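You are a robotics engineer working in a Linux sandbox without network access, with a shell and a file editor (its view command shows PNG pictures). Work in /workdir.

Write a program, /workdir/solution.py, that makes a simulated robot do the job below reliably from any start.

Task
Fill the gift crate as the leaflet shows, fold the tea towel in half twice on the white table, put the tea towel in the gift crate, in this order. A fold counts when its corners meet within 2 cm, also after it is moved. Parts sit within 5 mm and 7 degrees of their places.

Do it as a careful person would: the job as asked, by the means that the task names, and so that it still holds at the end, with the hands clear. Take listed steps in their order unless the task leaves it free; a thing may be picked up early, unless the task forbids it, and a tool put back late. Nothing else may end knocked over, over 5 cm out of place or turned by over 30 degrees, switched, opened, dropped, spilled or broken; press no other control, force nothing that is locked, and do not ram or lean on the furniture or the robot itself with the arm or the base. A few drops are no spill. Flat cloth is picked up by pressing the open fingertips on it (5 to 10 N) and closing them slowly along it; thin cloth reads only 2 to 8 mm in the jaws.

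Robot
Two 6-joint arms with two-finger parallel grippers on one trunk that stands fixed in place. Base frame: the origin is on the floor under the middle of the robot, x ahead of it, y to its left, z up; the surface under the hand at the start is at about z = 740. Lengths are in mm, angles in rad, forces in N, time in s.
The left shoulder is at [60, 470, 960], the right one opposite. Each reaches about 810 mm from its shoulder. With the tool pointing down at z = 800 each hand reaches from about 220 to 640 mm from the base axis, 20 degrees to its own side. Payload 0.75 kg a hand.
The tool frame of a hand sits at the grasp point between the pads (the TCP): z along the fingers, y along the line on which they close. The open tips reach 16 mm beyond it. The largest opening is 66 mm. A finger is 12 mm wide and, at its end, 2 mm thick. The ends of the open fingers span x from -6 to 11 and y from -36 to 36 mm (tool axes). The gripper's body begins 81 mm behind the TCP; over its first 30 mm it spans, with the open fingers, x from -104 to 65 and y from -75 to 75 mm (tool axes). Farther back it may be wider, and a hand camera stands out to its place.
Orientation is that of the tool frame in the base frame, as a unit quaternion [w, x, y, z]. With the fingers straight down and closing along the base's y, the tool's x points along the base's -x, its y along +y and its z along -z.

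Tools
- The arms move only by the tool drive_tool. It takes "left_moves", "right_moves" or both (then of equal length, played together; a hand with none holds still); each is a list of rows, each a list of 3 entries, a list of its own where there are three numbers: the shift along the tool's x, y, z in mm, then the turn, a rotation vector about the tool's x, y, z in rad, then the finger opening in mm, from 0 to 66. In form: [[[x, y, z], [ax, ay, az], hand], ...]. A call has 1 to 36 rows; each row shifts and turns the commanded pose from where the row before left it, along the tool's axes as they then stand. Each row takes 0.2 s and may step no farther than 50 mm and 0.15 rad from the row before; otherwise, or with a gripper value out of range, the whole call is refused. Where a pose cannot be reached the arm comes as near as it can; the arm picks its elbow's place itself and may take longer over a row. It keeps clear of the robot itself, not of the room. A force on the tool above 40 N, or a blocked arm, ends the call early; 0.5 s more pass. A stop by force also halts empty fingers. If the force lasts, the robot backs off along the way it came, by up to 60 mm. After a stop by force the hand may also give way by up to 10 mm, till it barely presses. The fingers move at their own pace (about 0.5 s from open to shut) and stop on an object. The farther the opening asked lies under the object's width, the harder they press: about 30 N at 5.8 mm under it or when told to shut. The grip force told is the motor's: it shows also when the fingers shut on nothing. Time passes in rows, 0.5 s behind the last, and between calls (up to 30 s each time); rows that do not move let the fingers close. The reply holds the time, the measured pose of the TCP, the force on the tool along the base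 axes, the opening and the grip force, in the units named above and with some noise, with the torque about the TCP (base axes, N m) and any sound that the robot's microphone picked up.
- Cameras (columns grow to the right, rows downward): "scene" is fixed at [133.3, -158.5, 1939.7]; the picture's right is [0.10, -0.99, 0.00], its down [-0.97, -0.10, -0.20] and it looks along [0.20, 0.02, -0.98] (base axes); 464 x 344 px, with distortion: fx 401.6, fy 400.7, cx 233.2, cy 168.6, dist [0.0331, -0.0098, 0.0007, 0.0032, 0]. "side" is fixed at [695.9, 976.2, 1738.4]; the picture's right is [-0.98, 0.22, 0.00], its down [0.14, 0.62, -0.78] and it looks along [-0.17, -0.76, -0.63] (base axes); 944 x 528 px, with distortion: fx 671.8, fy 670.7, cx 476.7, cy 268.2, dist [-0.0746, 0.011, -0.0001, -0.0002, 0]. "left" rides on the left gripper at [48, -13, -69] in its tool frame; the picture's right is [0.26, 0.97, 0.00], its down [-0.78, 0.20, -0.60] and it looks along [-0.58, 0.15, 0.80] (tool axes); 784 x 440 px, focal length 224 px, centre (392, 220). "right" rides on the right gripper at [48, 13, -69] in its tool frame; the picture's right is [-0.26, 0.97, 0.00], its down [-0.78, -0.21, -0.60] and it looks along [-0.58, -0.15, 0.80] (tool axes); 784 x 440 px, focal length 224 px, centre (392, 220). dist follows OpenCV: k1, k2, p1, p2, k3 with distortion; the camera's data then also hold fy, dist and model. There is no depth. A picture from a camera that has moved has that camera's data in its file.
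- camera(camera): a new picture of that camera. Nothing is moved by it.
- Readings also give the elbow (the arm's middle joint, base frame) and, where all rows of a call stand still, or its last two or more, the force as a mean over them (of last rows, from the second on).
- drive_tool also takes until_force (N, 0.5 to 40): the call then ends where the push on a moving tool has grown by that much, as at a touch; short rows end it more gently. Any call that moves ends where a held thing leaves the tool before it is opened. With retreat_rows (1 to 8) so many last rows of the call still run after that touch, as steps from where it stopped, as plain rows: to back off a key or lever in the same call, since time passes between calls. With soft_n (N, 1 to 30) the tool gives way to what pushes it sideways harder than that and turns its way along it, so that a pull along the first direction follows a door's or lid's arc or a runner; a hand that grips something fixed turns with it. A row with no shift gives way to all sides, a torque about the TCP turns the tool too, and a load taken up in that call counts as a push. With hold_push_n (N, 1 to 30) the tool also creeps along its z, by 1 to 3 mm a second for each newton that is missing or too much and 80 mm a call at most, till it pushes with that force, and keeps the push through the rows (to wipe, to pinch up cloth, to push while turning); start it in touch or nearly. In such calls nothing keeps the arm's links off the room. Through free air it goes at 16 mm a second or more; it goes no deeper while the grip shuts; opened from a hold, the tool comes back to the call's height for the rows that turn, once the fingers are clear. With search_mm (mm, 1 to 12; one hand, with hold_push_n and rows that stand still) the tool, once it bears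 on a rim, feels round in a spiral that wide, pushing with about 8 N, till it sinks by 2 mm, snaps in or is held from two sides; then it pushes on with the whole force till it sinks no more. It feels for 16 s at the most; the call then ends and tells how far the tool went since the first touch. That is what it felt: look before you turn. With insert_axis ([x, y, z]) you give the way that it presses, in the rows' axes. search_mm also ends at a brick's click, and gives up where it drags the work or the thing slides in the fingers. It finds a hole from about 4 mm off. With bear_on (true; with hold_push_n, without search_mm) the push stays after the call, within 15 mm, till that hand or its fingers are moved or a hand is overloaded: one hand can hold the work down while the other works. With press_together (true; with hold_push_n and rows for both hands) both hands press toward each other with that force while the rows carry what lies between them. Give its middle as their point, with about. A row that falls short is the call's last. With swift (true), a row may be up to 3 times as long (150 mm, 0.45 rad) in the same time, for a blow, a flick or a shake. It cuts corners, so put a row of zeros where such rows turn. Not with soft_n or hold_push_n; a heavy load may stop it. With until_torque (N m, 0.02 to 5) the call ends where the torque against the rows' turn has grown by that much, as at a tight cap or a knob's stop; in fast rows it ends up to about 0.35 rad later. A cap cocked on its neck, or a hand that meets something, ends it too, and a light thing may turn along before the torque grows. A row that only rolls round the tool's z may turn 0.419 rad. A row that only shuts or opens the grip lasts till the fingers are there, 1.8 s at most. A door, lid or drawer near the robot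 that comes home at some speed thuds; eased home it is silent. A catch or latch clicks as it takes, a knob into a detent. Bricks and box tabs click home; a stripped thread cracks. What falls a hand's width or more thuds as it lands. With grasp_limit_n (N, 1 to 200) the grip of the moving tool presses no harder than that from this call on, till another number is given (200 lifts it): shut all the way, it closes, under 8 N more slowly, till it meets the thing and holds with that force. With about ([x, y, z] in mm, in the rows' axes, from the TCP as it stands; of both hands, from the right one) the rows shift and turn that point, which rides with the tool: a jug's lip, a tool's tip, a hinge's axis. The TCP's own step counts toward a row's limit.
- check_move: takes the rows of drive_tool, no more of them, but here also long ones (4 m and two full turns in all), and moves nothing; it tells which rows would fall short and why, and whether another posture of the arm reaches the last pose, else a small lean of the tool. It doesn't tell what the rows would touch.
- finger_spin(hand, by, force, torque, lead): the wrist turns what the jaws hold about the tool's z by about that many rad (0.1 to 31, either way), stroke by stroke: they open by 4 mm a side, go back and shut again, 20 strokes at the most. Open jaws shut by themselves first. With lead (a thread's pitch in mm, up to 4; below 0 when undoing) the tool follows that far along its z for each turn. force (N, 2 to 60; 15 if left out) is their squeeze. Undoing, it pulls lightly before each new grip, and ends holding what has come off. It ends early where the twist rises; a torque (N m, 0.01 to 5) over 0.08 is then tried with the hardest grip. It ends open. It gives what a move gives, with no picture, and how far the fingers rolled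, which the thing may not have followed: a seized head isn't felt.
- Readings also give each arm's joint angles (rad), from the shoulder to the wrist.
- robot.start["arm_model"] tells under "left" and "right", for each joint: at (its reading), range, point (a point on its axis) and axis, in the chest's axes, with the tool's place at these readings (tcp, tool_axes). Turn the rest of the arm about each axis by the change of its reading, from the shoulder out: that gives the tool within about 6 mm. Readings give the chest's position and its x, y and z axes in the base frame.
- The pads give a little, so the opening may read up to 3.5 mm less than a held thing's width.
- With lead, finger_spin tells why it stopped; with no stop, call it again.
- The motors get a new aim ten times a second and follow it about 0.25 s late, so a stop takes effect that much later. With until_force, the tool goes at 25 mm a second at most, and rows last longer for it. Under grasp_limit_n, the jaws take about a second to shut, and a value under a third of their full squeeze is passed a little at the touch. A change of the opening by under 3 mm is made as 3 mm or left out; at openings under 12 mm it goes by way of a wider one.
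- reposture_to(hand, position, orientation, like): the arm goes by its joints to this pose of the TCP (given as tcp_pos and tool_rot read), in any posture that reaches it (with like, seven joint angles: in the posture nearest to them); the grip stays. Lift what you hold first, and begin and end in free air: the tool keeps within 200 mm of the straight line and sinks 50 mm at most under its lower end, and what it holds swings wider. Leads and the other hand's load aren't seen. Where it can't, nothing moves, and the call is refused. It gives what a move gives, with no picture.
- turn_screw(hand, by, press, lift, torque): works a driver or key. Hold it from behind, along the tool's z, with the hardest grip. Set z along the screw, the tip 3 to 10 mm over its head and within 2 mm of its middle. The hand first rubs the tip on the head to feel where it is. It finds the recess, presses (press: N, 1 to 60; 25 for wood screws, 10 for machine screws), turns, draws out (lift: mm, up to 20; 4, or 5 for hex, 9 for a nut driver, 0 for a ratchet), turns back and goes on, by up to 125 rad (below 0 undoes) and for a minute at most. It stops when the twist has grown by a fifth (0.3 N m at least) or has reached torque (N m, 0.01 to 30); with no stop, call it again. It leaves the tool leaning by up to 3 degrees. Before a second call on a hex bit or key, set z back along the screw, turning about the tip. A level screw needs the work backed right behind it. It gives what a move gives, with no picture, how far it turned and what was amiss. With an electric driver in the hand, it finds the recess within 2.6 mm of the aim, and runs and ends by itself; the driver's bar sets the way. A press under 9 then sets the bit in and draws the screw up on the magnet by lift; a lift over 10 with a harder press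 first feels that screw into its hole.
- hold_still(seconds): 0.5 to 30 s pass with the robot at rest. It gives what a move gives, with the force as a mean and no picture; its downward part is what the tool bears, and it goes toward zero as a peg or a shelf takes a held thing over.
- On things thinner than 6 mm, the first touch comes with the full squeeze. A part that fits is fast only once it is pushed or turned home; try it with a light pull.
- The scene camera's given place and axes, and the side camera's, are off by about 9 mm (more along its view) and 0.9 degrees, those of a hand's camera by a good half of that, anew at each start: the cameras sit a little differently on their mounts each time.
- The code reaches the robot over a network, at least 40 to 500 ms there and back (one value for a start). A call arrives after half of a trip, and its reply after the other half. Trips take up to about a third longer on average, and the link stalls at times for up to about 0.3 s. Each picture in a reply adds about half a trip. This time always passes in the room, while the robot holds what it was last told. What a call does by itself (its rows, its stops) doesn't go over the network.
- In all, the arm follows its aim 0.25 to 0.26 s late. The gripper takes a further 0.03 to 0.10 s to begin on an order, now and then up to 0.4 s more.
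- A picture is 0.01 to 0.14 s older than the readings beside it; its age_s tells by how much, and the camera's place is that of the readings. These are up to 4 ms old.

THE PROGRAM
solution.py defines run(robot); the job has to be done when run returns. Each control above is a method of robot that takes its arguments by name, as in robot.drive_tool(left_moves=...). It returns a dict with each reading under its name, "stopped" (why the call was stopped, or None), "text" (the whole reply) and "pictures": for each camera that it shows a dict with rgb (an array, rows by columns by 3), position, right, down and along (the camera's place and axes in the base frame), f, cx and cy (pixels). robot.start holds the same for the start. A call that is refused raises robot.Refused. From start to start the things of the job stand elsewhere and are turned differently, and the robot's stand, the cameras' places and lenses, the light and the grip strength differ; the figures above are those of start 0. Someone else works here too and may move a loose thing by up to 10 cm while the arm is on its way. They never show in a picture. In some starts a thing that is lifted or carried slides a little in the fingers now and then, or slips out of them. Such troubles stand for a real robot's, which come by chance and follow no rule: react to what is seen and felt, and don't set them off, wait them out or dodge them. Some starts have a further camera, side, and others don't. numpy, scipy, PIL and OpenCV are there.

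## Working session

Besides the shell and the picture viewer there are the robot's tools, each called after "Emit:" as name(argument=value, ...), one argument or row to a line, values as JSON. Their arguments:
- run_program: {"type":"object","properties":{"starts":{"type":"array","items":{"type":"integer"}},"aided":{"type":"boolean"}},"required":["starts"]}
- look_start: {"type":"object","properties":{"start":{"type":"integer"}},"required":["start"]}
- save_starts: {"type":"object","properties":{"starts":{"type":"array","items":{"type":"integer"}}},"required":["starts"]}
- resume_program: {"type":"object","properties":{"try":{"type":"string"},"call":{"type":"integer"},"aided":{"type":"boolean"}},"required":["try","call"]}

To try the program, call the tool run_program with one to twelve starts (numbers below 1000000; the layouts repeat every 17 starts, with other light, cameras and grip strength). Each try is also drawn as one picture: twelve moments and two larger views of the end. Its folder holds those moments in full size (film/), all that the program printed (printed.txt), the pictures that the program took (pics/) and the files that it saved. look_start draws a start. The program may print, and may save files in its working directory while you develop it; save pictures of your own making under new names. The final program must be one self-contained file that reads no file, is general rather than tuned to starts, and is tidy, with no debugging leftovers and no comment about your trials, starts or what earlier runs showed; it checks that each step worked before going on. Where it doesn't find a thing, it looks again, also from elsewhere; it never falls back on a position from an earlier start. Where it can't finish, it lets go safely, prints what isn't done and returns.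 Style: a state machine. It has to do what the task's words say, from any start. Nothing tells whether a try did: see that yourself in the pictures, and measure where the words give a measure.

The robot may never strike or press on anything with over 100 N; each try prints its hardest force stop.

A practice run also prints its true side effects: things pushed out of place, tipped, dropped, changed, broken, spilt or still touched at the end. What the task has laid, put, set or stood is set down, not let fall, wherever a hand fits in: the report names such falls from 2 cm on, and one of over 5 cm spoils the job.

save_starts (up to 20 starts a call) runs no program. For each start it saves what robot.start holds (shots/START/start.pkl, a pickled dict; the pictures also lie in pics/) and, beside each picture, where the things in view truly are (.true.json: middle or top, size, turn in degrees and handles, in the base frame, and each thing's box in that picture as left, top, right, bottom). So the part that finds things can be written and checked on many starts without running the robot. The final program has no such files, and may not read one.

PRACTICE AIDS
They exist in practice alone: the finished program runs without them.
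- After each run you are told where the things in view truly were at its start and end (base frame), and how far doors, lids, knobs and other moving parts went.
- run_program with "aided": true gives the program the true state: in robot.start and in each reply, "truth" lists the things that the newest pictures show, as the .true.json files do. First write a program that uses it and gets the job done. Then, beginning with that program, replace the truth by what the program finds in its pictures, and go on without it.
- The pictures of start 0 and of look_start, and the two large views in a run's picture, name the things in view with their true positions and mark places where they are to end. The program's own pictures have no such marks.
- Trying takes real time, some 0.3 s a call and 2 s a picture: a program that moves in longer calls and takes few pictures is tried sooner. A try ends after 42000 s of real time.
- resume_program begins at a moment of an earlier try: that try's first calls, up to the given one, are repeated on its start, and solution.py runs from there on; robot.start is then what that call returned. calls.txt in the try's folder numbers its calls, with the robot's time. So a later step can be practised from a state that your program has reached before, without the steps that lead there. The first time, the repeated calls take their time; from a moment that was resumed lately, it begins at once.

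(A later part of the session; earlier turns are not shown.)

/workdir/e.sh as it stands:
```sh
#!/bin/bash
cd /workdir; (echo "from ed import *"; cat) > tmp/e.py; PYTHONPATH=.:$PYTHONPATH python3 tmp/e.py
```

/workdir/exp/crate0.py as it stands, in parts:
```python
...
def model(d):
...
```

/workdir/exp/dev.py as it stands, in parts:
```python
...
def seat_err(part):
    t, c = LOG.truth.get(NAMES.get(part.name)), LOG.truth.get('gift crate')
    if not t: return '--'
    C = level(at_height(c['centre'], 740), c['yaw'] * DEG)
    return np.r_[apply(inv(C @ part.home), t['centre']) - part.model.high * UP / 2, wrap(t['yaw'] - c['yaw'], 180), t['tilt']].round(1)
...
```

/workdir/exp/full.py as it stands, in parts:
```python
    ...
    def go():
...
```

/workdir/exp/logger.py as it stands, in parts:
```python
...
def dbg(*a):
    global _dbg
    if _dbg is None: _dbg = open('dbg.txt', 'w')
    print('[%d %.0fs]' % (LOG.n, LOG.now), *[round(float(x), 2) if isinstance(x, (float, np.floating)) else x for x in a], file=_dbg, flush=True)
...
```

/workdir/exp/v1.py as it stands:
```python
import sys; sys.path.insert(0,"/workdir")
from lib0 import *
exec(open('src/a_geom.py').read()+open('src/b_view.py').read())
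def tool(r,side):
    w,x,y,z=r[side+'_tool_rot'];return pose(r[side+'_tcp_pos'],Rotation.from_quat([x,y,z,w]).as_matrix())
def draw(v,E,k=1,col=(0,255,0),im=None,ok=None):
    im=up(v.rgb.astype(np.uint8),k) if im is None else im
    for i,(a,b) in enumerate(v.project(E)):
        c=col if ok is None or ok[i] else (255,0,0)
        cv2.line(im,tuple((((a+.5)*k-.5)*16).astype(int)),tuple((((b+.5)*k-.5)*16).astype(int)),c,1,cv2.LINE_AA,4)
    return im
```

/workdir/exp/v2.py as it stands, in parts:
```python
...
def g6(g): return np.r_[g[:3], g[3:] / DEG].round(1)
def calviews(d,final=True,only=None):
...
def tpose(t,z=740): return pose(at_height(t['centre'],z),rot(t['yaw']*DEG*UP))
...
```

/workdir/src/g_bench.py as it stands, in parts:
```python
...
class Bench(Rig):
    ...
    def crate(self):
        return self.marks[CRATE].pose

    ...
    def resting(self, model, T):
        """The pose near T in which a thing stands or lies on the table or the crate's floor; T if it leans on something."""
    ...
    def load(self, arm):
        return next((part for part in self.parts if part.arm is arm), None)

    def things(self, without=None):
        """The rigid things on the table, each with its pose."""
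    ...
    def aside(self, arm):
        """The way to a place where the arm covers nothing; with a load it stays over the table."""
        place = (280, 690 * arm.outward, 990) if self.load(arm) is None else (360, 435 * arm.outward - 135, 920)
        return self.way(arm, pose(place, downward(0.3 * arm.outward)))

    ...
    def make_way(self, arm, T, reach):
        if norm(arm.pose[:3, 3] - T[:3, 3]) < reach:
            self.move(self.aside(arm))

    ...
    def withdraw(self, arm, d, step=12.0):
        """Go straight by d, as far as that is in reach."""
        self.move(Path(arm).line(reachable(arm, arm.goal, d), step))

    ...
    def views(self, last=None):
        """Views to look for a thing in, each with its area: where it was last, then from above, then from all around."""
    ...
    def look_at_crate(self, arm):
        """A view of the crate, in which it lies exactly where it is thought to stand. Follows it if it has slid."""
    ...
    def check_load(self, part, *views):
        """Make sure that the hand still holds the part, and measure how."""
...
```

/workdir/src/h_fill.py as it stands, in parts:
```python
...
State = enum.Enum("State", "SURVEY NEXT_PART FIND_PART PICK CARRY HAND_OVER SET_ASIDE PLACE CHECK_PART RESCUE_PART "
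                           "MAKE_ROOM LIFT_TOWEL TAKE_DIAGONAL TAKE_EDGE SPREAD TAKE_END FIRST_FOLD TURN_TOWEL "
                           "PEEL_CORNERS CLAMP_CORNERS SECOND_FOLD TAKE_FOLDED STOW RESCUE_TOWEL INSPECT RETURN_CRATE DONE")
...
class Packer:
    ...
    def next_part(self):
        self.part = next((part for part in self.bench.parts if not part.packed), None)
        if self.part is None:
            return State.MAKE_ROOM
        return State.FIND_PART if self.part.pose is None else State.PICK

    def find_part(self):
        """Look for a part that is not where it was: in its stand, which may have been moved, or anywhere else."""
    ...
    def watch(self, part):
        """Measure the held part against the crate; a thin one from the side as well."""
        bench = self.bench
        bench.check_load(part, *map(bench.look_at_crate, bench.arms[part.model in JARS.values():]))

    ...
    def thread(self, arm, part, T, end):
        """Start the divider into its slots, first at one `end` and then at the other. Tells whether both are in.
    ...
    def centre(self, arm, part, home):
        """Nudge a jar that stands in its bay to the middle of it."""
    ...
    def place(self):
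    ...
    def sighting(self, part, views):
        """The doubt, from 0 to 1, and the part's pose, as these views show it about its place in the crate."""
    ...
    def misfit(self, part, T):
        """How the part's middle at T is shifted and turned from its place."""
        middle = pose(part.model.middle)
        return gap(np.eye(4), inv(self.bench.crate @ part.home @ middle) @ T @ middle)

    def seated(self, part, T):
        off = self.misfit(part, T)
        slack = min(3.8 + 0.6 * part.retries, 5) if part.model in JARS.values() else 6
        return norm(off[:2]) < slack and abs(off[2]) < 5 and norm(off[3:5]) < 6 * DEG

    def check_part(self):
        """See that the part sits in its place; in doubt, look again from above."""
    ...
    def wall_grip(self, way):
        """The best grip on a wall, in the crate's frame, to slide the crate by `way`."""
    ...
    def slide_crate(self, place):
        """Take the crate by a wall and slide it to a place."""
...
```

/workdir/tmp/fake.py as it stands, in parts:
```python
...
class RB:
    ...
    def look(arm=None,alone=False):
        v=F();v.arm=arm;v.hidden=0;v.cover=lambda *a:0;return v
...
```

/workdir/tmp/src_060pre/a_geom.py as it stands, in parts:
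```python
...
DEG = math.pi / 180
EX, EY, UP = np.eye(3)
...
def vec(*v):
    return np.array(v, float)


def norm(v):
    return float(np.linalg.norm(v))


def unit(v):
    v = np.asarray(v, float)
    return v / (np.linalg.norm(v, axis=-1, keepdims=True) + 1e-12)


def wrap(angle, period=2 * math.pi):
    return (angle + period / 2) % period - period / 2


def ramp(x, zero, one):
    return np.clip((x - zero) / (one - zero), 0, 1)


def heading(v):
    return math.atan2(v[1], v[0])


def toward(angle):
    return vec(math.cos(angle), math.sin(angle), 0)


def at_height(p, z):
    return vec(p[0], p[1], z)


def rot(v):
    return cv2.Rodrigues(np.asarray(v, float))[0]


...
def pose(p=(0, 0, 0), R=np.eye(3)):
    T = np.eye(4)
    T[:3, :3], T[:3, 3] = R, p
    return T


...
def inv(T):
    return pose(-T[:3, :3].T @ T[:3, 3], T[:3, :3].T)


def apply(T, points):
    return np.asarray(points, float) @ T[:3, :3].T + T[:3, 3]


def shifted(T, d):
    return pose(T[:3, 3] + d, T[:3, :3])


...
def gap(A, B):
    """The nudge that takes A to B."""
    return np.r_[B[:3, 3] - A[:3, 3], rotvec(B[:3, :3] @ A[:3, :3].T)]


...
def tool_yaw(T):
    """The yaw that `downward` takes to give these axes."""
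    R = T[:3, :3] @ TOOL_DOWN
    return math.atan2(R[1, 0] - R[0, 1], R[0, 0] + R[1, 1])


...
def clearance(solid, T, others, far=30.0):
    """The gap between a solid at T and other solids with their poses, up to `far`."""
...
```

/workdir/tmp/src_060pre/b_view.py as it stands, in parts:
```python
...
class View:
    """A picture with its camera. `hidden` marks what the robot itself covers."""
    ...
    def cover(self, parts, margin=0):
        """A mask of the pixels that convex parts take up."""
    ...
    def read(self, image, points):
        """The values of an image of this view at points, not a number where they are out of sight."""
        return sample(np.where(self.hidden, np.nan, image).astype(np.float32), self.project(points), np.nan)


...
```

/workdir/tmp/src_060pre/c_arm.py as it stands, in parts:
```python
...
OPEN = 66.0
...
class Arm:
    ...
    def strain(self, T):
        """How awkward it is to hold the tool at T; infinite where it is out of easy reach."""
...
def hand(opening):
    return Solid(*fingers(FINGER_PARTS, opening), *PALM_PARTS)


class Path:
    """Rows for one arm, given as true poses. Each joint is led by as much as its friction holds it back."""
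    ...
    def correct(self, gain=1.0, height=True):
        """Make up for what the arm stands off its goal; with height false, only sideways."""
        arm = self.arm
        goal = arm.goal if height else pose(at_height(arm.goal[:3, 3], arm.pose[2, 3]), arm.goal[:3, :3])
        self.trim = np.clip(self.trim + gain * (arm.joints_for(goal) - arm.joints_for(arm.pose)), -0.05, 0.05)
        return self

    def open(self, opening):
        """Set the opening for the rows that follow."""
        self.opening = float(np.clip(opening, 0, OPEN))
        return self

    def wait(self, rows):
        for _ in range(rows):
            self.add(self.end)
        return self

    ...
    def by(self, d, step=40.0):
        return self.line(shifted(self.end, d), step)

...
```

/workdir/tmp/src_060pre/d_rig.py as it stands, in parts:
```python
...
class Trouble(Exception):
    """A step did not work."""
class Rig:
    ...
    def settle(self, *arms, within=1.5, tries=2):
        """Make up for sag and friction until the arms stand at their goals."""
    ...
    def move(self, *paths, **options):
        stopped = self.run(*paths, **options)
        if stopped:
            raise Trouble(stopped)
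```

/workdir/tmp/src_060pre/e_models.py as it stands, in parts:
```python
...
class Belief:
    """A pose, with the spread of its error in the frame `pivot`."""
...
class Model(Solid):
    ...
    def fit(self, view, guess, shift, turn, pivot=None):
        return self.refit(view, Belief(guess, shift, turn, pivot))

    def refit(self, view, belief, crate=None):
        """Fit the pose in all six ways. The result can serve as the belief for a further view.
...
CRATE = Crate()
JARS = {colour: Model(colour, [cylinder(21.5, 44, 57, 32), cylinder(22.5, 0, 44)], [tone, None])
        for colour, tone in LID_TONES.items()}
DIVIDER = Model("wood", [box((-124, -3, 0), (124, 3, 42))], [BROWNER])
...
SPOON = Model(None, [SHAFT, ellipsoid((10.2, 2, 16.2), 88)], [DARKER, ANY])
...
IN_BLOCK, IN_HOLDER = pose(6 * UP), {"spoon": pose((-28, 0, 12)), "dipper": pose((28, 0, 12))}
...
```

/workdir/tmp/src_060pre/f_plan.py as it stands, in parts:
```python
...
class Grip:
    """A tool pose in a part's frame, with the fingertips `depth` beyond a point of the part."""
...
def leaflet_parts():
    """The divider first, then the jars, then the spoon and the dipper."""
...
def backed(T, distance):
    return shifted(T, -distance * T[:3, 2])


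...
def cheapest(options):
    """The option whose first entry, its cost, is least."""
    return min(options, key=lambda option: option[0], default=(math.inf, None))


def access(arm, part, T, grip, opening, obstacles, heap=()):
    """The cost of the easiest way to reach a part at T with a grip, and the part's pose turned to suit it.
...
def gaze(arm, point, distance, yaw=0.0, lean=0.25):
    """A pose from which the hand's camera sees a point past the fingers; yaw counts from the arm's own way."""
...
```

```bash
cd /workdir; cp -r src tmp/src_061pre; sed -n '/^class EdgeFit/,$p' src/b_view.py; ./e.sh <<'E'
cut('g_bench','    def masked(self','    def towel_pixels','''    def place_of(self, part):
        return self.crate @ part.home if part.packed else part.arm.pose @ part.in_hand

    def masked(self, view, without=None, models=()):
        """The view with the things of some models hidden, and the packed or held parts but one, unless behind a utensil."""
        def distance(part):
            return norm((self.place_of(part)[:3, 3] - view.eye)[:2])
        view, depth = copy.copy(view), distance(without) + 5 if without and without.name in IN_HOLDER else math.inf
        placed = [apply(T, piece) for model, T in self.things() if model in models for piece in model.parts]
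        for part in self.parts:
            if part is not without and (part.packed or part.arm is not None) and distance(part) < depth:
                placed += [apply(self.place_of(part), piece) for piece in part.model.parts]
        view.hidden = view.hidden | view.cover(placed, 1 if models else 3)
        return view

''')
E
cat > tmp/ck2.py <<'E'
exec(open('exp/v2.py').read())
import types
rows=[]
for d in sorted(sum([glob.glob('runs/%s*'%a) for a in sys.argv[1:]],[])):
    run=d.split('/')[1];t=open(d+'/dbg.txt').read()
    for blk in re.findall(r'== CHECK_PART\n((?:(?!.*== ).*\n)*)',t):
        L=re.findall(r'verify (spoon|dipper) .* true \[(.*?)\]',blk)
        if not L: continue
        ns=[int(n) for n in re.findall(r'\[(\d+) \d+s\]   crate (?:left|right)',blk)];V=calviews(run,final=False,only=ns);out=[]
        for n in ns:
            v=V[n];C=shifted(tpose(v.truth['gift crate']),vec(3,-2,0));b=Bench.__new__(Bench);b.parts=leaflet_parts();b.fixtures={};b.marks={CRATE:types.SimpleNamespace(pose=C)}
            for p in b.parts: p.packed=p.name!='dipper' or L[0][0]=='dipper'
            f=CRATE.fit(b.masked(v),C,(6,6,3),.02,pose(v.tool[:3,3]));f=CRATE.fit(b.masked(v),f.pose,(3,3,2),.01,pose(v.tool[:3,3]))
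            out.append((dict(v.picture,rgb=v.picture['rgb'].astype(np.uint8)),C@inv(f.pose)@v.T,np.packbits(v.hidden>0),v.cam))
        rows.append((run,L[0][0],vec(*map(float,L[0][1].split())),C,out))
pickle.dump(rows,open('tmp/ck.pkl','wb'));print(len(rows))
E
time python3 tmp/ck2.py 051 054 060
```

```text
class EdgeFit:
    """Finds the parameters that lay a model's edges onto those in a picture.

    `edges(x)` gives the edges (n, 2, 3) for parameters x, and `spread` is how far x may
    lie from zero. The result is `x`, its information matrix `info`, and the `share` of
    the `count` edges in sight that lie on an edge of the picture.
    """

    def __init__(self, view, edges, tones, spread, contrast=0.03):
        self.view, self.edges, self.contrast = view, edges, contrast
        self.spread = np.asarray(spread, float)
        self.x = np.zeros(len(spread))
        self.tones = np.broadcast_to(tones, (len(edges(self.x)), 3))
        self.info = np.zeros((len(spread),) * 2)
        self.share, self.count, self.score = 0.0, 0, 0.0
        self.random = np.random.default_rng(0)
        for scale in (1.0, 0.3):
            if not self.measure(scale):
                return
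            self.search(scale)
        for _ in range(2):
            if not self.measure(0.0):
                return
            self.refine()

    def measure(self, scale):
        """Edge strength across each edge in sight, and how the edge moves with x."""
        view, edges = self.view, self.edges(self.x)
        ends = view.project(edges)
        along = ends[:, 1] - ends[:, 0]
        use = view.shows(edges).all(1) & view.shows(edges.mean(1)) & (np.hypot(*along.T) > 0.7)
        self.used, self.count = use, int(use.sum())
        if self.count < 5:
            self.share = 0.0
            return False
        ends, along = ends[use], along[use]
        left = unit(along[:, ::-1] * (1, -1))
        moved = [view.project(self.edges(self.x + d)[use]).mean(1) for d in np.diag(self.spread * 1e-3)]
        self.slope = ((np.array(moved) - ends.mean(1)) * left).sum(-1).T / 1e-3
        self.reach = int(np.clip(3 * scale * np.linalg.norm(self.slope, axis=1).max(), 0, 70)) + 7
        spots = ends[:, :1] + np.linspace(0.1, 0.9, 7)[:, None] * along[:, None]
        offsets = np.arange(-self.reach, self.reach + 0.1, 0.5)
        spots = spots[:, :, None] + offsets[:, None] * left[:, None, None]
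        colours = sample(view.rgb, spots).mean(1)
        covered = ndimage.maximum_filter1d(sample(view.hidden, spots, outside=255).max(1), 7) > 0
        level = ndimage.uniform_filter1d(colours.mean(-1), 41, mode="nearest") + 20
        change = 2 * ndimage.gaussian_filter1d(colours, 1.5, axis=1, order=1) / level[..., None]
        tones = self.tones[use]
        signed = np.einsum("ikc,ic->ik", change, tones)
        either = np.hypot(change @ LIGHTER, change @ WARMER)
        self.strength = np.where(tones.any(1)[:, None], np.maximum(signed, 0), either) * ~covered
        self.covered = covered
        return True

    def search(self, scale):
        """Annealed random search for the best overall match."""
        merit = self.strength ** 2 / (self.strength ** 2 + (2 * self.contrast) ** 2)
        merit = (merit - 0.7 * ndimage.uniform_filter1d(merit, 25, mode="nearest")) * ~self.covered
        here = self.x / self.spread
        stiffness = self.slope.T @ self.slope / self.count
        rows = np.arange(self.count) * merit.shape[1]
        tries = self.random.normal(size=(4000, len(here))) * scale * 1.2
        tries[0] = 0
        for blur in (4.0, 2.5, 1.6, 1.0, 0.6):
            blur = min(blur, self.reach / 8)
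            field = ndimage.gaussian_filter1d(ndimage.maximum_filter1d(merit, 2 * int(blur) + 1), 1.5 * blur)
            jitter = np.linalg.cholesky(np.linalg.inv(stiffness / (0.5 * blur) ** 2 + np.eye(len(here)) * 9))
            for _ in range(2):
                index = np.clip(2 * (tries @ self.slope.T + self.reach) + 0.5, 0, merit.shape[1] - 1)
                score = field.ravel()[index.astype(int) + rows].mean(1) - 0.003 * ((here + tries) ** 2).sum(1)
                best = tries[np.argsort(-score)[:100]]
                offspring = np.repeat(best, 10, 0)
                tries = np.vstack([best, offspring + self.random.normal(size=offspring.shape) @ jitter.T])
        self.x = (here + best[0]) * self.spread

    def refine(self):
        """Robust least squares on the nearest strong edge."""
        s, rows = self.strength, np.arange(self.count)
        offsets = np.arange(s.shape[1]) / 2 - self.reach
        peaks = (s >= np.roll(s, 1, 1)) & (s > np.roll(s, -1, 1))
        k = np.clip((s * peaks * np.exp(-offsets ** 2 / 8)).argmax(1), 1, s.shape[1] - 2)
        before, top, after = s[rows, k - 1], s[rows, k], s[rows, k + 1]
        found = offsets[k] + np.clip(0.25 * (after - before) / (2 * top - before - after + 1e-9), -0.3, 0.3)
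        trust = top ** 2 / (top ** 2 + self.contrast ** 2)
        # Blur lets a thing seem to swell or shrink, which is one more unknown.
        slope, here = np.c_[self.slope, np.full(self.count, 0.3)], np.r_[self.x / self.spread, 0]
        step = np.zeros(len(here))
        for width in (2.0, 1.2, 0.8, 0.6):
            weight = trust / (1 + ((found - slope @ step) / width) ** 2) ** 2 / 0.5 ** 2
            info = (slope.T * weight) @ slope
            step = np.linalg.solve(info + np.eye(len(here)), slope.T @ (weight * found) - here)
        self.x = (here + step)[:-1] * self.spread
        info = info - np.outer(info[-1], info[-1]) / (info[-1, -1] + 1)
        self.info = info[:-1, :-1] / np.outer(self.spread, self.spread)
        self.miss = found - slope @ step
        self.matched = (abs(self.miss) < 1.0) & (top > 0.6 * self.contrast)
        self.share = float(self.matched.mean())
        self.score = float((trust * np.exp(-self.miss ** 2)).mean())
71
real	0m27.358s
user	0m36.532s
sys	0m0.864s
```

```bash
cd /workdir; cat > tmp/ck3.py <<'E'
exec(open('exp/v2.py').read())
import types
R=[]
for run,name,tr,C,out in pickle.load(open('tmp/ck.pkl','rb')):
    b=Bench.__new__(Bench);b.parts=leaflet_parts();b.fixtures={};b.marks={CRATE:types.SimpleNamespace(pose=C)}
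    for p in b.parts: p.packed=p.name!='dipper' or name=='dipper'
    part=next(p for p in b.parts if p.name==name);views=[]
    for pic,T,h,cam in out[:2]:
        v=View(pic,T);v.hidden=np.unpackbits(h)[:v.hidden.size].reshape(v.hidden.shape)*255;views.append(b.masked(v,part))
    home=C@part.home;res=[]
    for off in [0*UP]+[13*toward(k*math.pi/3+.52) for k in range(6)]:
        T=shifted(home,off)@pose(R=rot(np.cross(off@home[:3,:3],UP)/130))
        fit=Belief(T,(1.2,1.2,1.5) if not off.any() else (2,2,1.5),.045,T@pose(20*UP));s=n=0
        for v in views: fit=part.model.refit(v,fit,C);s+=fit.merit*fit.count;n+=fit.count
        foot=apply(inv(home)@fit.pose,20*UP)
        res.append((s/(n+6),n,norm(foot[:2])))
    bad=norm(tr[:2])>4;B=max(r for r in res[1:] if r[2]>6)if any(r[2]>6 for r in res[1:]) else (0,0,0)
    R.append((res[0][0]-B[0],run[1:3]+run[-3:],name,'BAD' if bad else '',tr[:2],'A %.2f %d %.1f'%res[0],'B %.2f %d %.1f'%B))
for r in sorted(R,key=lambda r:r[0])[:22]: print('%.2f'%r[0],*r[1:])
print([r[1] for r in sorted(R,key=lambda r:r[0])[22:] if r[3]])
E
time python3 tmp/ck3.py
```

```text
-0.12 51151 dipper BAD [-1.7 -9. ] A 0.63 48 0.4 B 0.75 45 12.8
-0.12 60191 dipper BAD [-7.8  6.7] A 0.38 56 1.1 B 0.49 54 13.8
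-0.11 51150 dipper BAD [-0.9 -8.4] A 0.49 46 1.3 B 0.60 45 11.8
-0.06 60193 spoon  [0.9 1.4] A 0.35 50 7.1 B 0.41 52 7.6
-0.06 54173 dipper  [3.  1.3] A 0.64 41 0.3 B 0.70 43 8.4
-0.06 51160 spoon  [ 1.5 -1.2] A 0.56 69 0.4 B 0.62 55 11.7
-0.06 54181 spoon  [-2.5  0.6] A 0.58 51 0.8 B 0.64 52 9.3
-0.05 54177 spoon  [-1.7  0.5] A 0.59 71 1.4 B 0.63 72 14.5
-0.04 54174 dipper BAD [-13.   2.] A 0.16 55 1.6 B 0.20 55 9.8
-0.04 60202 spoon  [-0.7 -0.3] A 0.61 56 0.3 B 0.65 54 10.2
-0.04 51153 dipper  [ 0.  -0.5] A 0.61 48 0.8 B 0.65 50 6.5
-0.04 60191 spoon  [0.4 0.3] A 0.65 52 0.5 B 0.69 51 9.1
-0.03 60197 spoon  [ 0.1 -0.6] A 0.57 48 0.3 B 0.61 52 7.1
-0.03 51157 dipper  [1.  2.3] A 0.45 57 0.4 B 0.48 56 10.5
-0.03 54182 spoon  [ 0.1 -0.6] A 0.66 48 0.5 B 0.69 51 7.2
-0.02 60199 spoon  [-1.2 -0.9] A 0.63 48 1.0 B 0.65 55 8.1
-0.02 54185 dipper BAD [ -0.5 -11.1] A 0.50 43 2.0 B 0.52 49 12.6
-0.01 54178 dipper  [ 1.1 -2.2] A 0.61 40 0.5 B 0.63 38 8.7
-0.01 51161 dipper  [ 0.9 -1.3] A 0.61 42 0.9 B 0.62 36 9.0
-0.01 54186 dipper  [-1.  -2.4] A 0.62 46 2.5 B 0.64 42 7.7
-0.01 51155 dipper  [-0.1 -1.2] A 0.55 50 5.1 B 0.56 41 8.3
-0.01 51152 dipper  [-0.   0.6] A 0.60 49 0.7 B 0.61 44 6.8
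[]
real	0m21.405s
user	0m21.594s
sys	0m0.266s
```

```bash
cd /workdir; ./e.sh <<'E'
# ---- utensils, review
sub('f_plan','self.packed, self.retries = False, 0','self.packed, self.checked, self.retries = False, False, 0')
sub('f_plan','''for lean in leans[1:] + (55,) for z in (42, 50)]
''','''for lean in leans[1:] + (55,) for z in (42, 50)]
    jar += [Grip((0, 0, 50), 0, lean, 44, lean / 10, final=False, depth=4) for lean in (65, 74)]
''')
sub('h_fill','''PLACE CHECK_PART RESCUE_PART "
                           "MAKE_ROOM LIFT_TOWEL TAKE_DIAGONAL TAKE_EDGE SPREAD TAKE_END FIRST_FOLD TURN_TOWEL "
                           "PEEL_CORNERS CLAMP_CORNERS SECOND_FOLD TAKE_FOLDED STOW RESCUE_TOWEL INSPECT RETURN_CRATE DONE")
HOPS = [(0, 0), (2.7, 0), (2.7, 180), (2.7, 65), (2.7, -115), (2.7, -65), (2.7, 115), (5, 0), (5, 180)]  # mm, degrees''',
'''PLACE CHECK_PART INSPECT_PART "
                           "RESCUE_PART MAKE_ROOM LIFT_TOWEL TAKE_DIAGONAL TAKE_EDGE SPREAD TAKE_END FIRST_FOLD "
                           "CHECK_FIRST TURN_TOWEL PEEL_CORNERS CLAMP_CORNERS SECOND_FOLD CHECK_SECOND TAKE_FOLDED STOW "
                           "CHECK_STOWED RESCUE_TOWEL RETURN_CRATE DONE")
HOPS = [(0, 0), (1, 0), (1, 180), (1, 65), (1, -115), (1, -65), (1, 115), (1.8, 0), (1.8, 180)]  # steps, degrees''')
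cut('h_fill','    def next_part(self)','    def find_part(self)','''    def next_part(self):
        part = self.part = next((part for part in self.bench.parts if not part.checked), None)
        if part is None:
            return State.MAKE_ROOM
        return State.INSPECT_PART if part.packed else State.FIND_PART if part.pose is None else State.PICK

''')
sub('h_fill','return State.CHECK_PART if at_home and not missed','return State.INSPECT_PART if at_home and not missed')
cut('h_fill','    def watch(self, part)','    def thread(self','''    def watch(self, part):
        """Measure the held part against the crate; a thin one from the side as well, which shows best how it leans."""
        bench = self.bench
        views = [bench.look_at_crate(arm) for arm in bench.arms[part.model in JARS.values():]]
        bench.check_load(part, *(views[::-1] if part.name in IN_HOLDER else views))

    def vantage(self, point, tool):
        """A pose from which the left hand's camera sees a point under the right hand at `tool`.

        That is best from the hand's side, past all that stands there, and not along a wall of the crate.
        """
        obstacles = self.bench.obstacles() + [(hand(OPEN), shifted(tool, z * UP)) for z in (0, -50)]
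        screens = [(solid, inv(T)) for solid, T in self.bench.things() + [(hand(8), shifted(tool, -20 * UP))]]

        def hidden(spot, eye):
            line = spot + np.arange(10, 220, 6)[:, None] * unit(eye - spot)
            return ramp(min(solid.distance(apply(T, line), 6) for solid, T in screens), 6, 0)

        def cost(T):
            eye = (T @ self.left.seat)[:3, 3]
            sight = at_height(point - eye, 0)
            askew = abs(wrap(heading(sight) - heading(self.bench.crate[:3, 0]), math.pi / 2))
            return (20 * ramp(clearance(hand(OPEN), T, obstacles, 40), 40, 20) + self.left.strain(T) / 2 + norm(sight) / 100
                    + 3 * abs(unit(sight) @ toward(tool_yaw(tool))) + 2.5 * ramp(askew, 0.3, 0.08)
                    + 2 * sum(hidden(point + z * UP, eye) for z in (-5, 20)))
        return min((gaze(self.left, point, distance, yaw, lean) for distance in range(200, 460, 40)
                    for yaw in (0, -0.4, 0.4, -0.8, 0.8) for lean in (0.85, 0.6)), key=cost)

''')
cut('h_fill','    def sink(self','    def centre(self','''    def plant(self, arm, part, home):
        """Start a utensil into its socket. Where its foot meets the rim, lift it off, look again and try next to that place."""
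        def above(height):
            return shifted(bench.crate @ home, hop + (part.entry + height) * UP) @ inv(part.in_hand)
        bench = self.bench
        for steps, angle in HOPS[:1] + HOPS:
            hop = 1.7 * steps * toward(tool_yaw(arm.goal) + angle * DEG)
            for height in (6, 3):
                self.watch(part)
                bench.move(Path(arm).line(above(height), 10))
                bench.settle(arm, within=0.7)
            bench.move(Path(arm).line(above(-9), 2))
            dbg('  plant', steps, angle, g6(gap(above(0), arm.pose)), arm.force, seat_err(part))  # DEV
            if gap(above(0), arm.pose)[2] < -5:
                self.watch(part)
                dbg('  foot', gap(bench.crate @ home, arm.pose @ part.in_hand)[:3])  # DEV
                if norm(gap(bench.crate @ home, arm.pose @ part.in_hand)[:2]) < 6.5:
                    return
            bench.move(Path(arm).by(17 * UP, 5))
        raise Trouble("it does not go in")

    def sink(self, arm, part, T):
        """Lower the part to T. Where it meets an edge, lift it off and try next to that place."""
        for steps, angle in HOPS:
            seat = shifted(T, 2.7 * steps * toward(tool_yaw(arm.goal) + angle * DEG)) @ inv(part.in_hand)
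            height, stalls = gap(seat, arm.pose)[2], 0
            if steps:
                self.bench.move(Path(arm).line(shifted(arm.goal, (arm.pose - arm.goal)[2, 3] * UP + 4 * UP), 4)
                                .line(shifted(seat, (height + 4) * UP), 3))
                self.bench.settle(arm, within=0.8, tries=1)
            while height > 1.0 and stalls < 2:
                press = 5 if height > part.entry - 7 else 14
                path = Path(arm).correct(0 if stalls else 0.8, height=False)
                self.bench.move(path.line(shifted(seat, max(height - press, -2.5) * UP), press / 3))
                before, height = height, gap(seat, arm.pose)[2]
                dbg('  sink', steps, angle, g6(gap(seat, arm.pose)), arm.force)  # DEV
                stalls = stalls + 1 if height > before - 2 else 0
            if height < 8:
                return
        raise Trouble("it does not go in")

''')
cut('h_fill','        for end in (1, -1, -1, 1):','        self.sink(arm, part, bench.crate @ home)','''        for end in (1, -1, -1, 1):
            if part.name in IN_HOLDER:
                self.plant(arm, part, home)
                break
            for height in (14, 12) if part.model is DIVIDER else (6, 3):
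                self.watch(part)
                bench.move(Path(arm).line(above(height), 10))
                bench.settle(arm, within=0.8)
            if part.model is not DIVIDER or self.thread(arm, part, bench.crate @ home, end):
                break
            bench.withdraw(arm, 32 * UP, 8)
        else:
            raise Trouble("one end has missed its slot")
''')
cut('h_fill','    def sighting(self','    def misfit(self','''    def sighting(self, part, views):
        """The doubt, from 0 to 1, and the part's pose, as these views show it in its place, or a utensil beside its socket."""
        bench, options = self.bench, []
        home, views = bench.crate @ part.home, [bench.masked(view, part) for view in views]
        for miss in [0 * UP] + [13 * toward(math.pi * (k + 0.5) / 3) for k in range(6)] * (part.name in IN_HOLDER):
            T = home @ pose(miss, rot(np.cross(miss, UP) / 130))
            fit, merits = Belief(T, 2 if miss.any() else (3, 3, 3), part.wobble, T @ pose(part.model.middle)), []
            for view in views:
                fit = part.model.refit(view, fit, bench.crate)
                merits += [fit.merit] * fit.count
                if not miss.any(): dbg('verify', part.name, view.arm.side, fit.count, fit.merit, g6(self.misfit(part, fit.pose)), 'true', seat_err(part))  # DEV
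            options.append((1 - sum(merits) / max(len(merits), 22) + 0.09 * miss.any(), fit.pose))
        if len(options) > 1: dbg('  beside', vec(*[o[0] for o in options]))  # DEV
        return cheapest(options)

''')
cut('h_fill','    def check_part(self','    def wall_grip(self','''    def check_part(self):
        """See from where the hands are whether the part sits in its place."""
        bench, part = self.bench, self.part
        jar = part.model in JARS.values()
        views = [bench.look_at_crate(arm) for arm in bench.arms[jar:]]
        if not jar:
            bench.move(bench.aside(self.left))
        doubt, T = self.sighting(part, views)
        part.checked = doubt < 0.4 and self.seated(part, T)
        return State.NEXT_PART

    def inspect_part(self):
        """Look at a packed part from above. Unless it sits in its place, it is taken up again."""
        bench, part, arm, views, sightings = self.bench, self.part, self.right, [], []
        part.packed = True
        bench.make_way(self.left, bench.crate @ part.home, 450)
        for yaw, lean in ((-0.7, 0.4), (0.7, 0.4), (0, 0.1), (-0.35, 0.65)):
            bench.go(arm, gaze(arm, (bench.crate @ part.home)[:3, 3], 230 + part.model.high[2], yaw, lean), OPEN)
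            views.append(bench.look_at_crate(arm))
            if len(views) > 1:
                sightings.append(self.sighting(part, views[-3:]))
                part.checked = sightings[-1][0] < 0.52 and self.seated(part, sightings[-1][1])
                if part.checked:
                    return State.NEXT_PART
        part.last = part.pose = bench.resting(part.model, cheapest(sightings)[1])
        part.packed, part.retries = False, part.retries + 1
        dbg('NOT SEATED')  # DEV
        if part.retries > 3:
            raise Trouble("it does not sit in its place")
        return State.PICK

    def turn_spoon(self):
        """Shut the fingers on the spoon's bowl once, in case it has turned in its socket."""
        bench, arm = self.bench, self.right
        spoon = next(part for part in bench.parts if part.model is SPOON)
        _, T, *grip = cheapest((*access(arm, spoon, bench.crate @ spoon.home, grip, 18, bench.obstacles(spoon)), grip)
                               for grip in spoon.grips if grip.width < 5)
        dbg('turn spoon', T is not None, seat_err(spoon))  # DEV
        if T is not None:
            tool = inv(bench.crate) @ T @ grip[0].tool
            bench.go(arm, backed(bench.crate @ tool, 65), OPEN)
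            bench.look_at_crate(arm)
            bench.move(Path(arm).open(18).line(backed(bench.crate @ tool, 28), 25))
            bench.settle(arm, tries=1)
            bench.move(Path(arm).line(bench.crate @ tool, 10).open(0).wait(1).open(14).wait(2).line(backed(arm.goal, 25), 12))
            bench.look(arm); dbg('turned spoon', seat_err(spoon))  # DEV

''')
sub('h_fill','''    def slide_crate(self, place):
        """Take the crate by a wall and slide it to a place."""''','''    def slide_crate(self, place):
        """Take the crate by a wall and slide it to a place. What it holds has to be checked again after that."""''')
sub('h_fill','''            held = arm.pose
            try:''','''            held = arm.pose
            for part in bench.parts:
                part.checked = False
            try:''')
E
grep -n "found\|TROUBLE\|GIVE" runs/060_start200/dbg.txt | head -8; python3 - <<'E'
exec(open('exp/v2.py').read())
V=calviews('060_start200');v=V[max(n for n in V if n<200)]
for k,t in v.truth.items():
    if 'jar' in k or 'crate' in k: print(k,t.get('centre'),t.get('yaw'))
E
```

```text
143:[125 191s] TROUBLE PICK it is not where it was
151:[141 212s] found yellow jar 0.11 [-1.2 -3.2  0.5 -0.   0.   0. ]
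153:[141 212s] TROUBLE PICK no hand can take it
161:[157 234s] found yellow jar 0.19 [-1.  -3.2  0.5 -0.   0.   0. ]
163:[157 234s] TROUBLE PICK no hand can take it
171:[173 257s] found yellow jar 0.27 [-0.9 -3.   0.5 -0.   0.   0. ]
173:[173 257s] TROUBLE PICK no hand can take it
181:[189 279s] found yellow jar 0.35 [-0.8 -3.1  0.5 -0.   0.   0. ]
gift crate [394.0, -293.0, 760.0] -89.0
crate divider [462.0, -293.0, 767.0] -89.0
rhubarb sauce jar [490.0, -225.0, 774.0] 134.0
chia jam jar [493.0, -278.0, 774.0] 1.0
maple syrup jar [804.0, -391.0, 768.0] 69.0
chutney jar [739.0, -212.0, 768.0] 16.0
gift crate_top None 91.0
gift crate leaflet [739.0, 75.0, 873.0] -90.0
```

```bash
cd /workdir && wc -l src/*.py && cat build.sh && cat src/j_job.py
```

```text
   178 src/a_geom.py
   240 src/b_view.py
   217 src/c_arm.py
   210 src/d_rig.py
   247 src/e_models.py
   221 src/f_plan.py
   280 src/g_bench.py
   554 src/h_fill.py
   837 src/i_towel.py
   108 src/j_job.py
  3092 total
#!/bin/bash
# build.sh -> final solution (drops lines marked "# DEV"); build.sh exp/a.py ... -> dev build with logger
cd /workdir
if [ $# -eq 0 ]; then cat src/*.py | grep -v '# DEV$' > solution.py; else cat src/*.py exp/dev.py "$@" exp/logger.py > solution.py; fi
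python3 -c "import solution"


# --------------------------------------------------------------------------
# The state machine
# --------------------------------------------------------------------------

class Job:
    def __init__(self, robot):
        self.bench = Bench(robot)
        self.packer, self.folder = Packer(self.bench), Folder(self.bench)
        self.state = State.SURVEY
        self.mishaps = collections.Counter()
        self.crate_place = None  # where the crate belongs while it stands aside
        self.stowed = False

    def steps(self):
        """For each state, its step and the state that follows a mishap in it."""
        packer, folder = self.packer, self.folder
        return {
            State.SURVEY: (packer.survey, State.SURVEY),
            State.NEXT_PART: (packer.next_part, State.RESCUE_PART),
            State.FIND_PART: (packer.find_part, State.RESCUE_PART),
            State.PICK: (packer.pick, State.RESCUE_PART),
            State.CARRY: (packer.carry, State.RESCUE_PART),
            State.HAND_OVER: (packer.hand_over, State.RESCUE_PART),
            State.SET_ASIDE: (packer.set_aside, State.RESCUE_PART),
            State.PLACE: (packer.place, State.RESCUE_PART),
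            State.CHECK_PART: (packer.check_part, State.RESCUE_PART),
            State.RESCUE_PART: (packer.rescue_part, State.RESCUE_PART),
            State.MAKE_ROOM: (self.make_room, State.MAKE_ROOM),
            State.LIFT_TOWEL: (folder.lift_towel, State.RESCUE_TOWEL),
            State.TAKE_DIAGONAL: (folder.take_diagonal, State.RESCUE_TOWEL),
            State.TAKE_EDGE: (folder.take_edge, State.RESCUE_TOWEL),
            State.SPREAD: (folder.spread, State.RESCUE_TOWEL),
            State.TAKE_END: (folder.take_end, State.RESCUE_TOWEL),
            State.FIRST_FOLD: (folder.first_fold, State.RESCUE_TOWEL),
            State.TURN_TOWEL: (folder.turn_towel, State.RESCUE_TOWEL),
            State.PEEL_CORNERS: (folder.peel_corners, State.RESCUE_TOWEL),
            State.CLAMP_CORNERS: (folder.clamp_corners, State.RESCUE_TOWEL),
            State.SECOND_FOLD: (folder.second_fold, State.RESCUE_TOWEL),
            State.TAKE_FOLDED: (folder.take_folded, State.RESCUE_TOWEL),
            State.STOW: (folder.stow, State.RESCUE_TOWEL),
            State.RESCUE_TOWEL: (folder.rescue_towel, State.RESCUE_TOWEL),
            State.INSPECT: (self.inspect, State.RESCUE_TOWEL),
            State.RETURN_CRATE: (self.return_crate, State.RETURN_CRATE),
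        }

    def make_room(self):
        """Slide the crate aside if the towel needs its place."""
        bench = self.bench
        bench.follow_crate()
        shift, place = self.folder.choose_site(), bench.crate[:3, 3]
        if shift:
            self.crate_place = place if self.crate_place is None else self.crate_place
            self.packer.slide_crate(place - shift * EY)
        return State.LIFT_TOWEL

    def return_crate(self):
        if self.crate_place is not None:
            self.packer.slide_crate(self.crate_place)
        self.crate_place = None
        self.bench.park()
        return State.DONE

    def inspect(self):
        """See that the towel lies within the crate."""
        bench = self.bench
        bench.park()
        points = apply(inv(bench.crate), bench.towel_points(bench.look(), z=TABLE + 20))
        dbg('inspect', len(points), points.min(0), points.max(0), [seat_err(p) for p in bench.parts])  # DEV
        self.stowed = True
        return State.RETURN_CRATE

    def give_up(self, reason):
        """Set down what the hands hold, and tell what is left to do."""
        bench, packer = self.bench, self.packer
        for part in filter(None, map(bench.load, bench.arms)):
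            with contextlib.suppress(Trouble):
                packer.put_away(part)
        with contextlib.suppress(Trouble):
            if self.folder.yaws:
                self.folder.rescue_towel()
        with contextlib.suppress(Trouble):
            self.return_crate()
        undone = [f"the {part.name} is not in its place" for part in bench.parts if not part.packed]
        undone += ["the towel is not folded and in the crate"] * (not self.stowed)
        undone += ["the crate is not back in its place"] * (self.crate_place is not None)
        print(f"Stopped, because {reason}. Not done: {'; '.join(undone)}.")

    def run(self):
        while self.state is not State.DONE:
            step, fallback = self.steps()[self.state]
            checkpoint(self)  # DEV
            try:
                self.state = step()
            except (Trouble, self.bench.robot.Refused) as trouble:
                dbg('TROUBLE', self.state.name, trouble); [self.bench.look(a) for a in (*self.bench.arms, None)]  # DEV
                self.mishaps[fallback, self.packer.part] += 1
                self.mishaps[fallback, self.packer.part] += 2 * (fallback is State.RESCUE_TOWEL)  # DEV
                if self.mishaps[fallback, self.packer.part] > 7:
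                    self.give_up(f"in step {self.state.name} {trouble}")
                    return
                self.state = fallback
        print("The crate is filled, and the folded towel lies in it.")


def run(robot):
    Job(robot).run()
```

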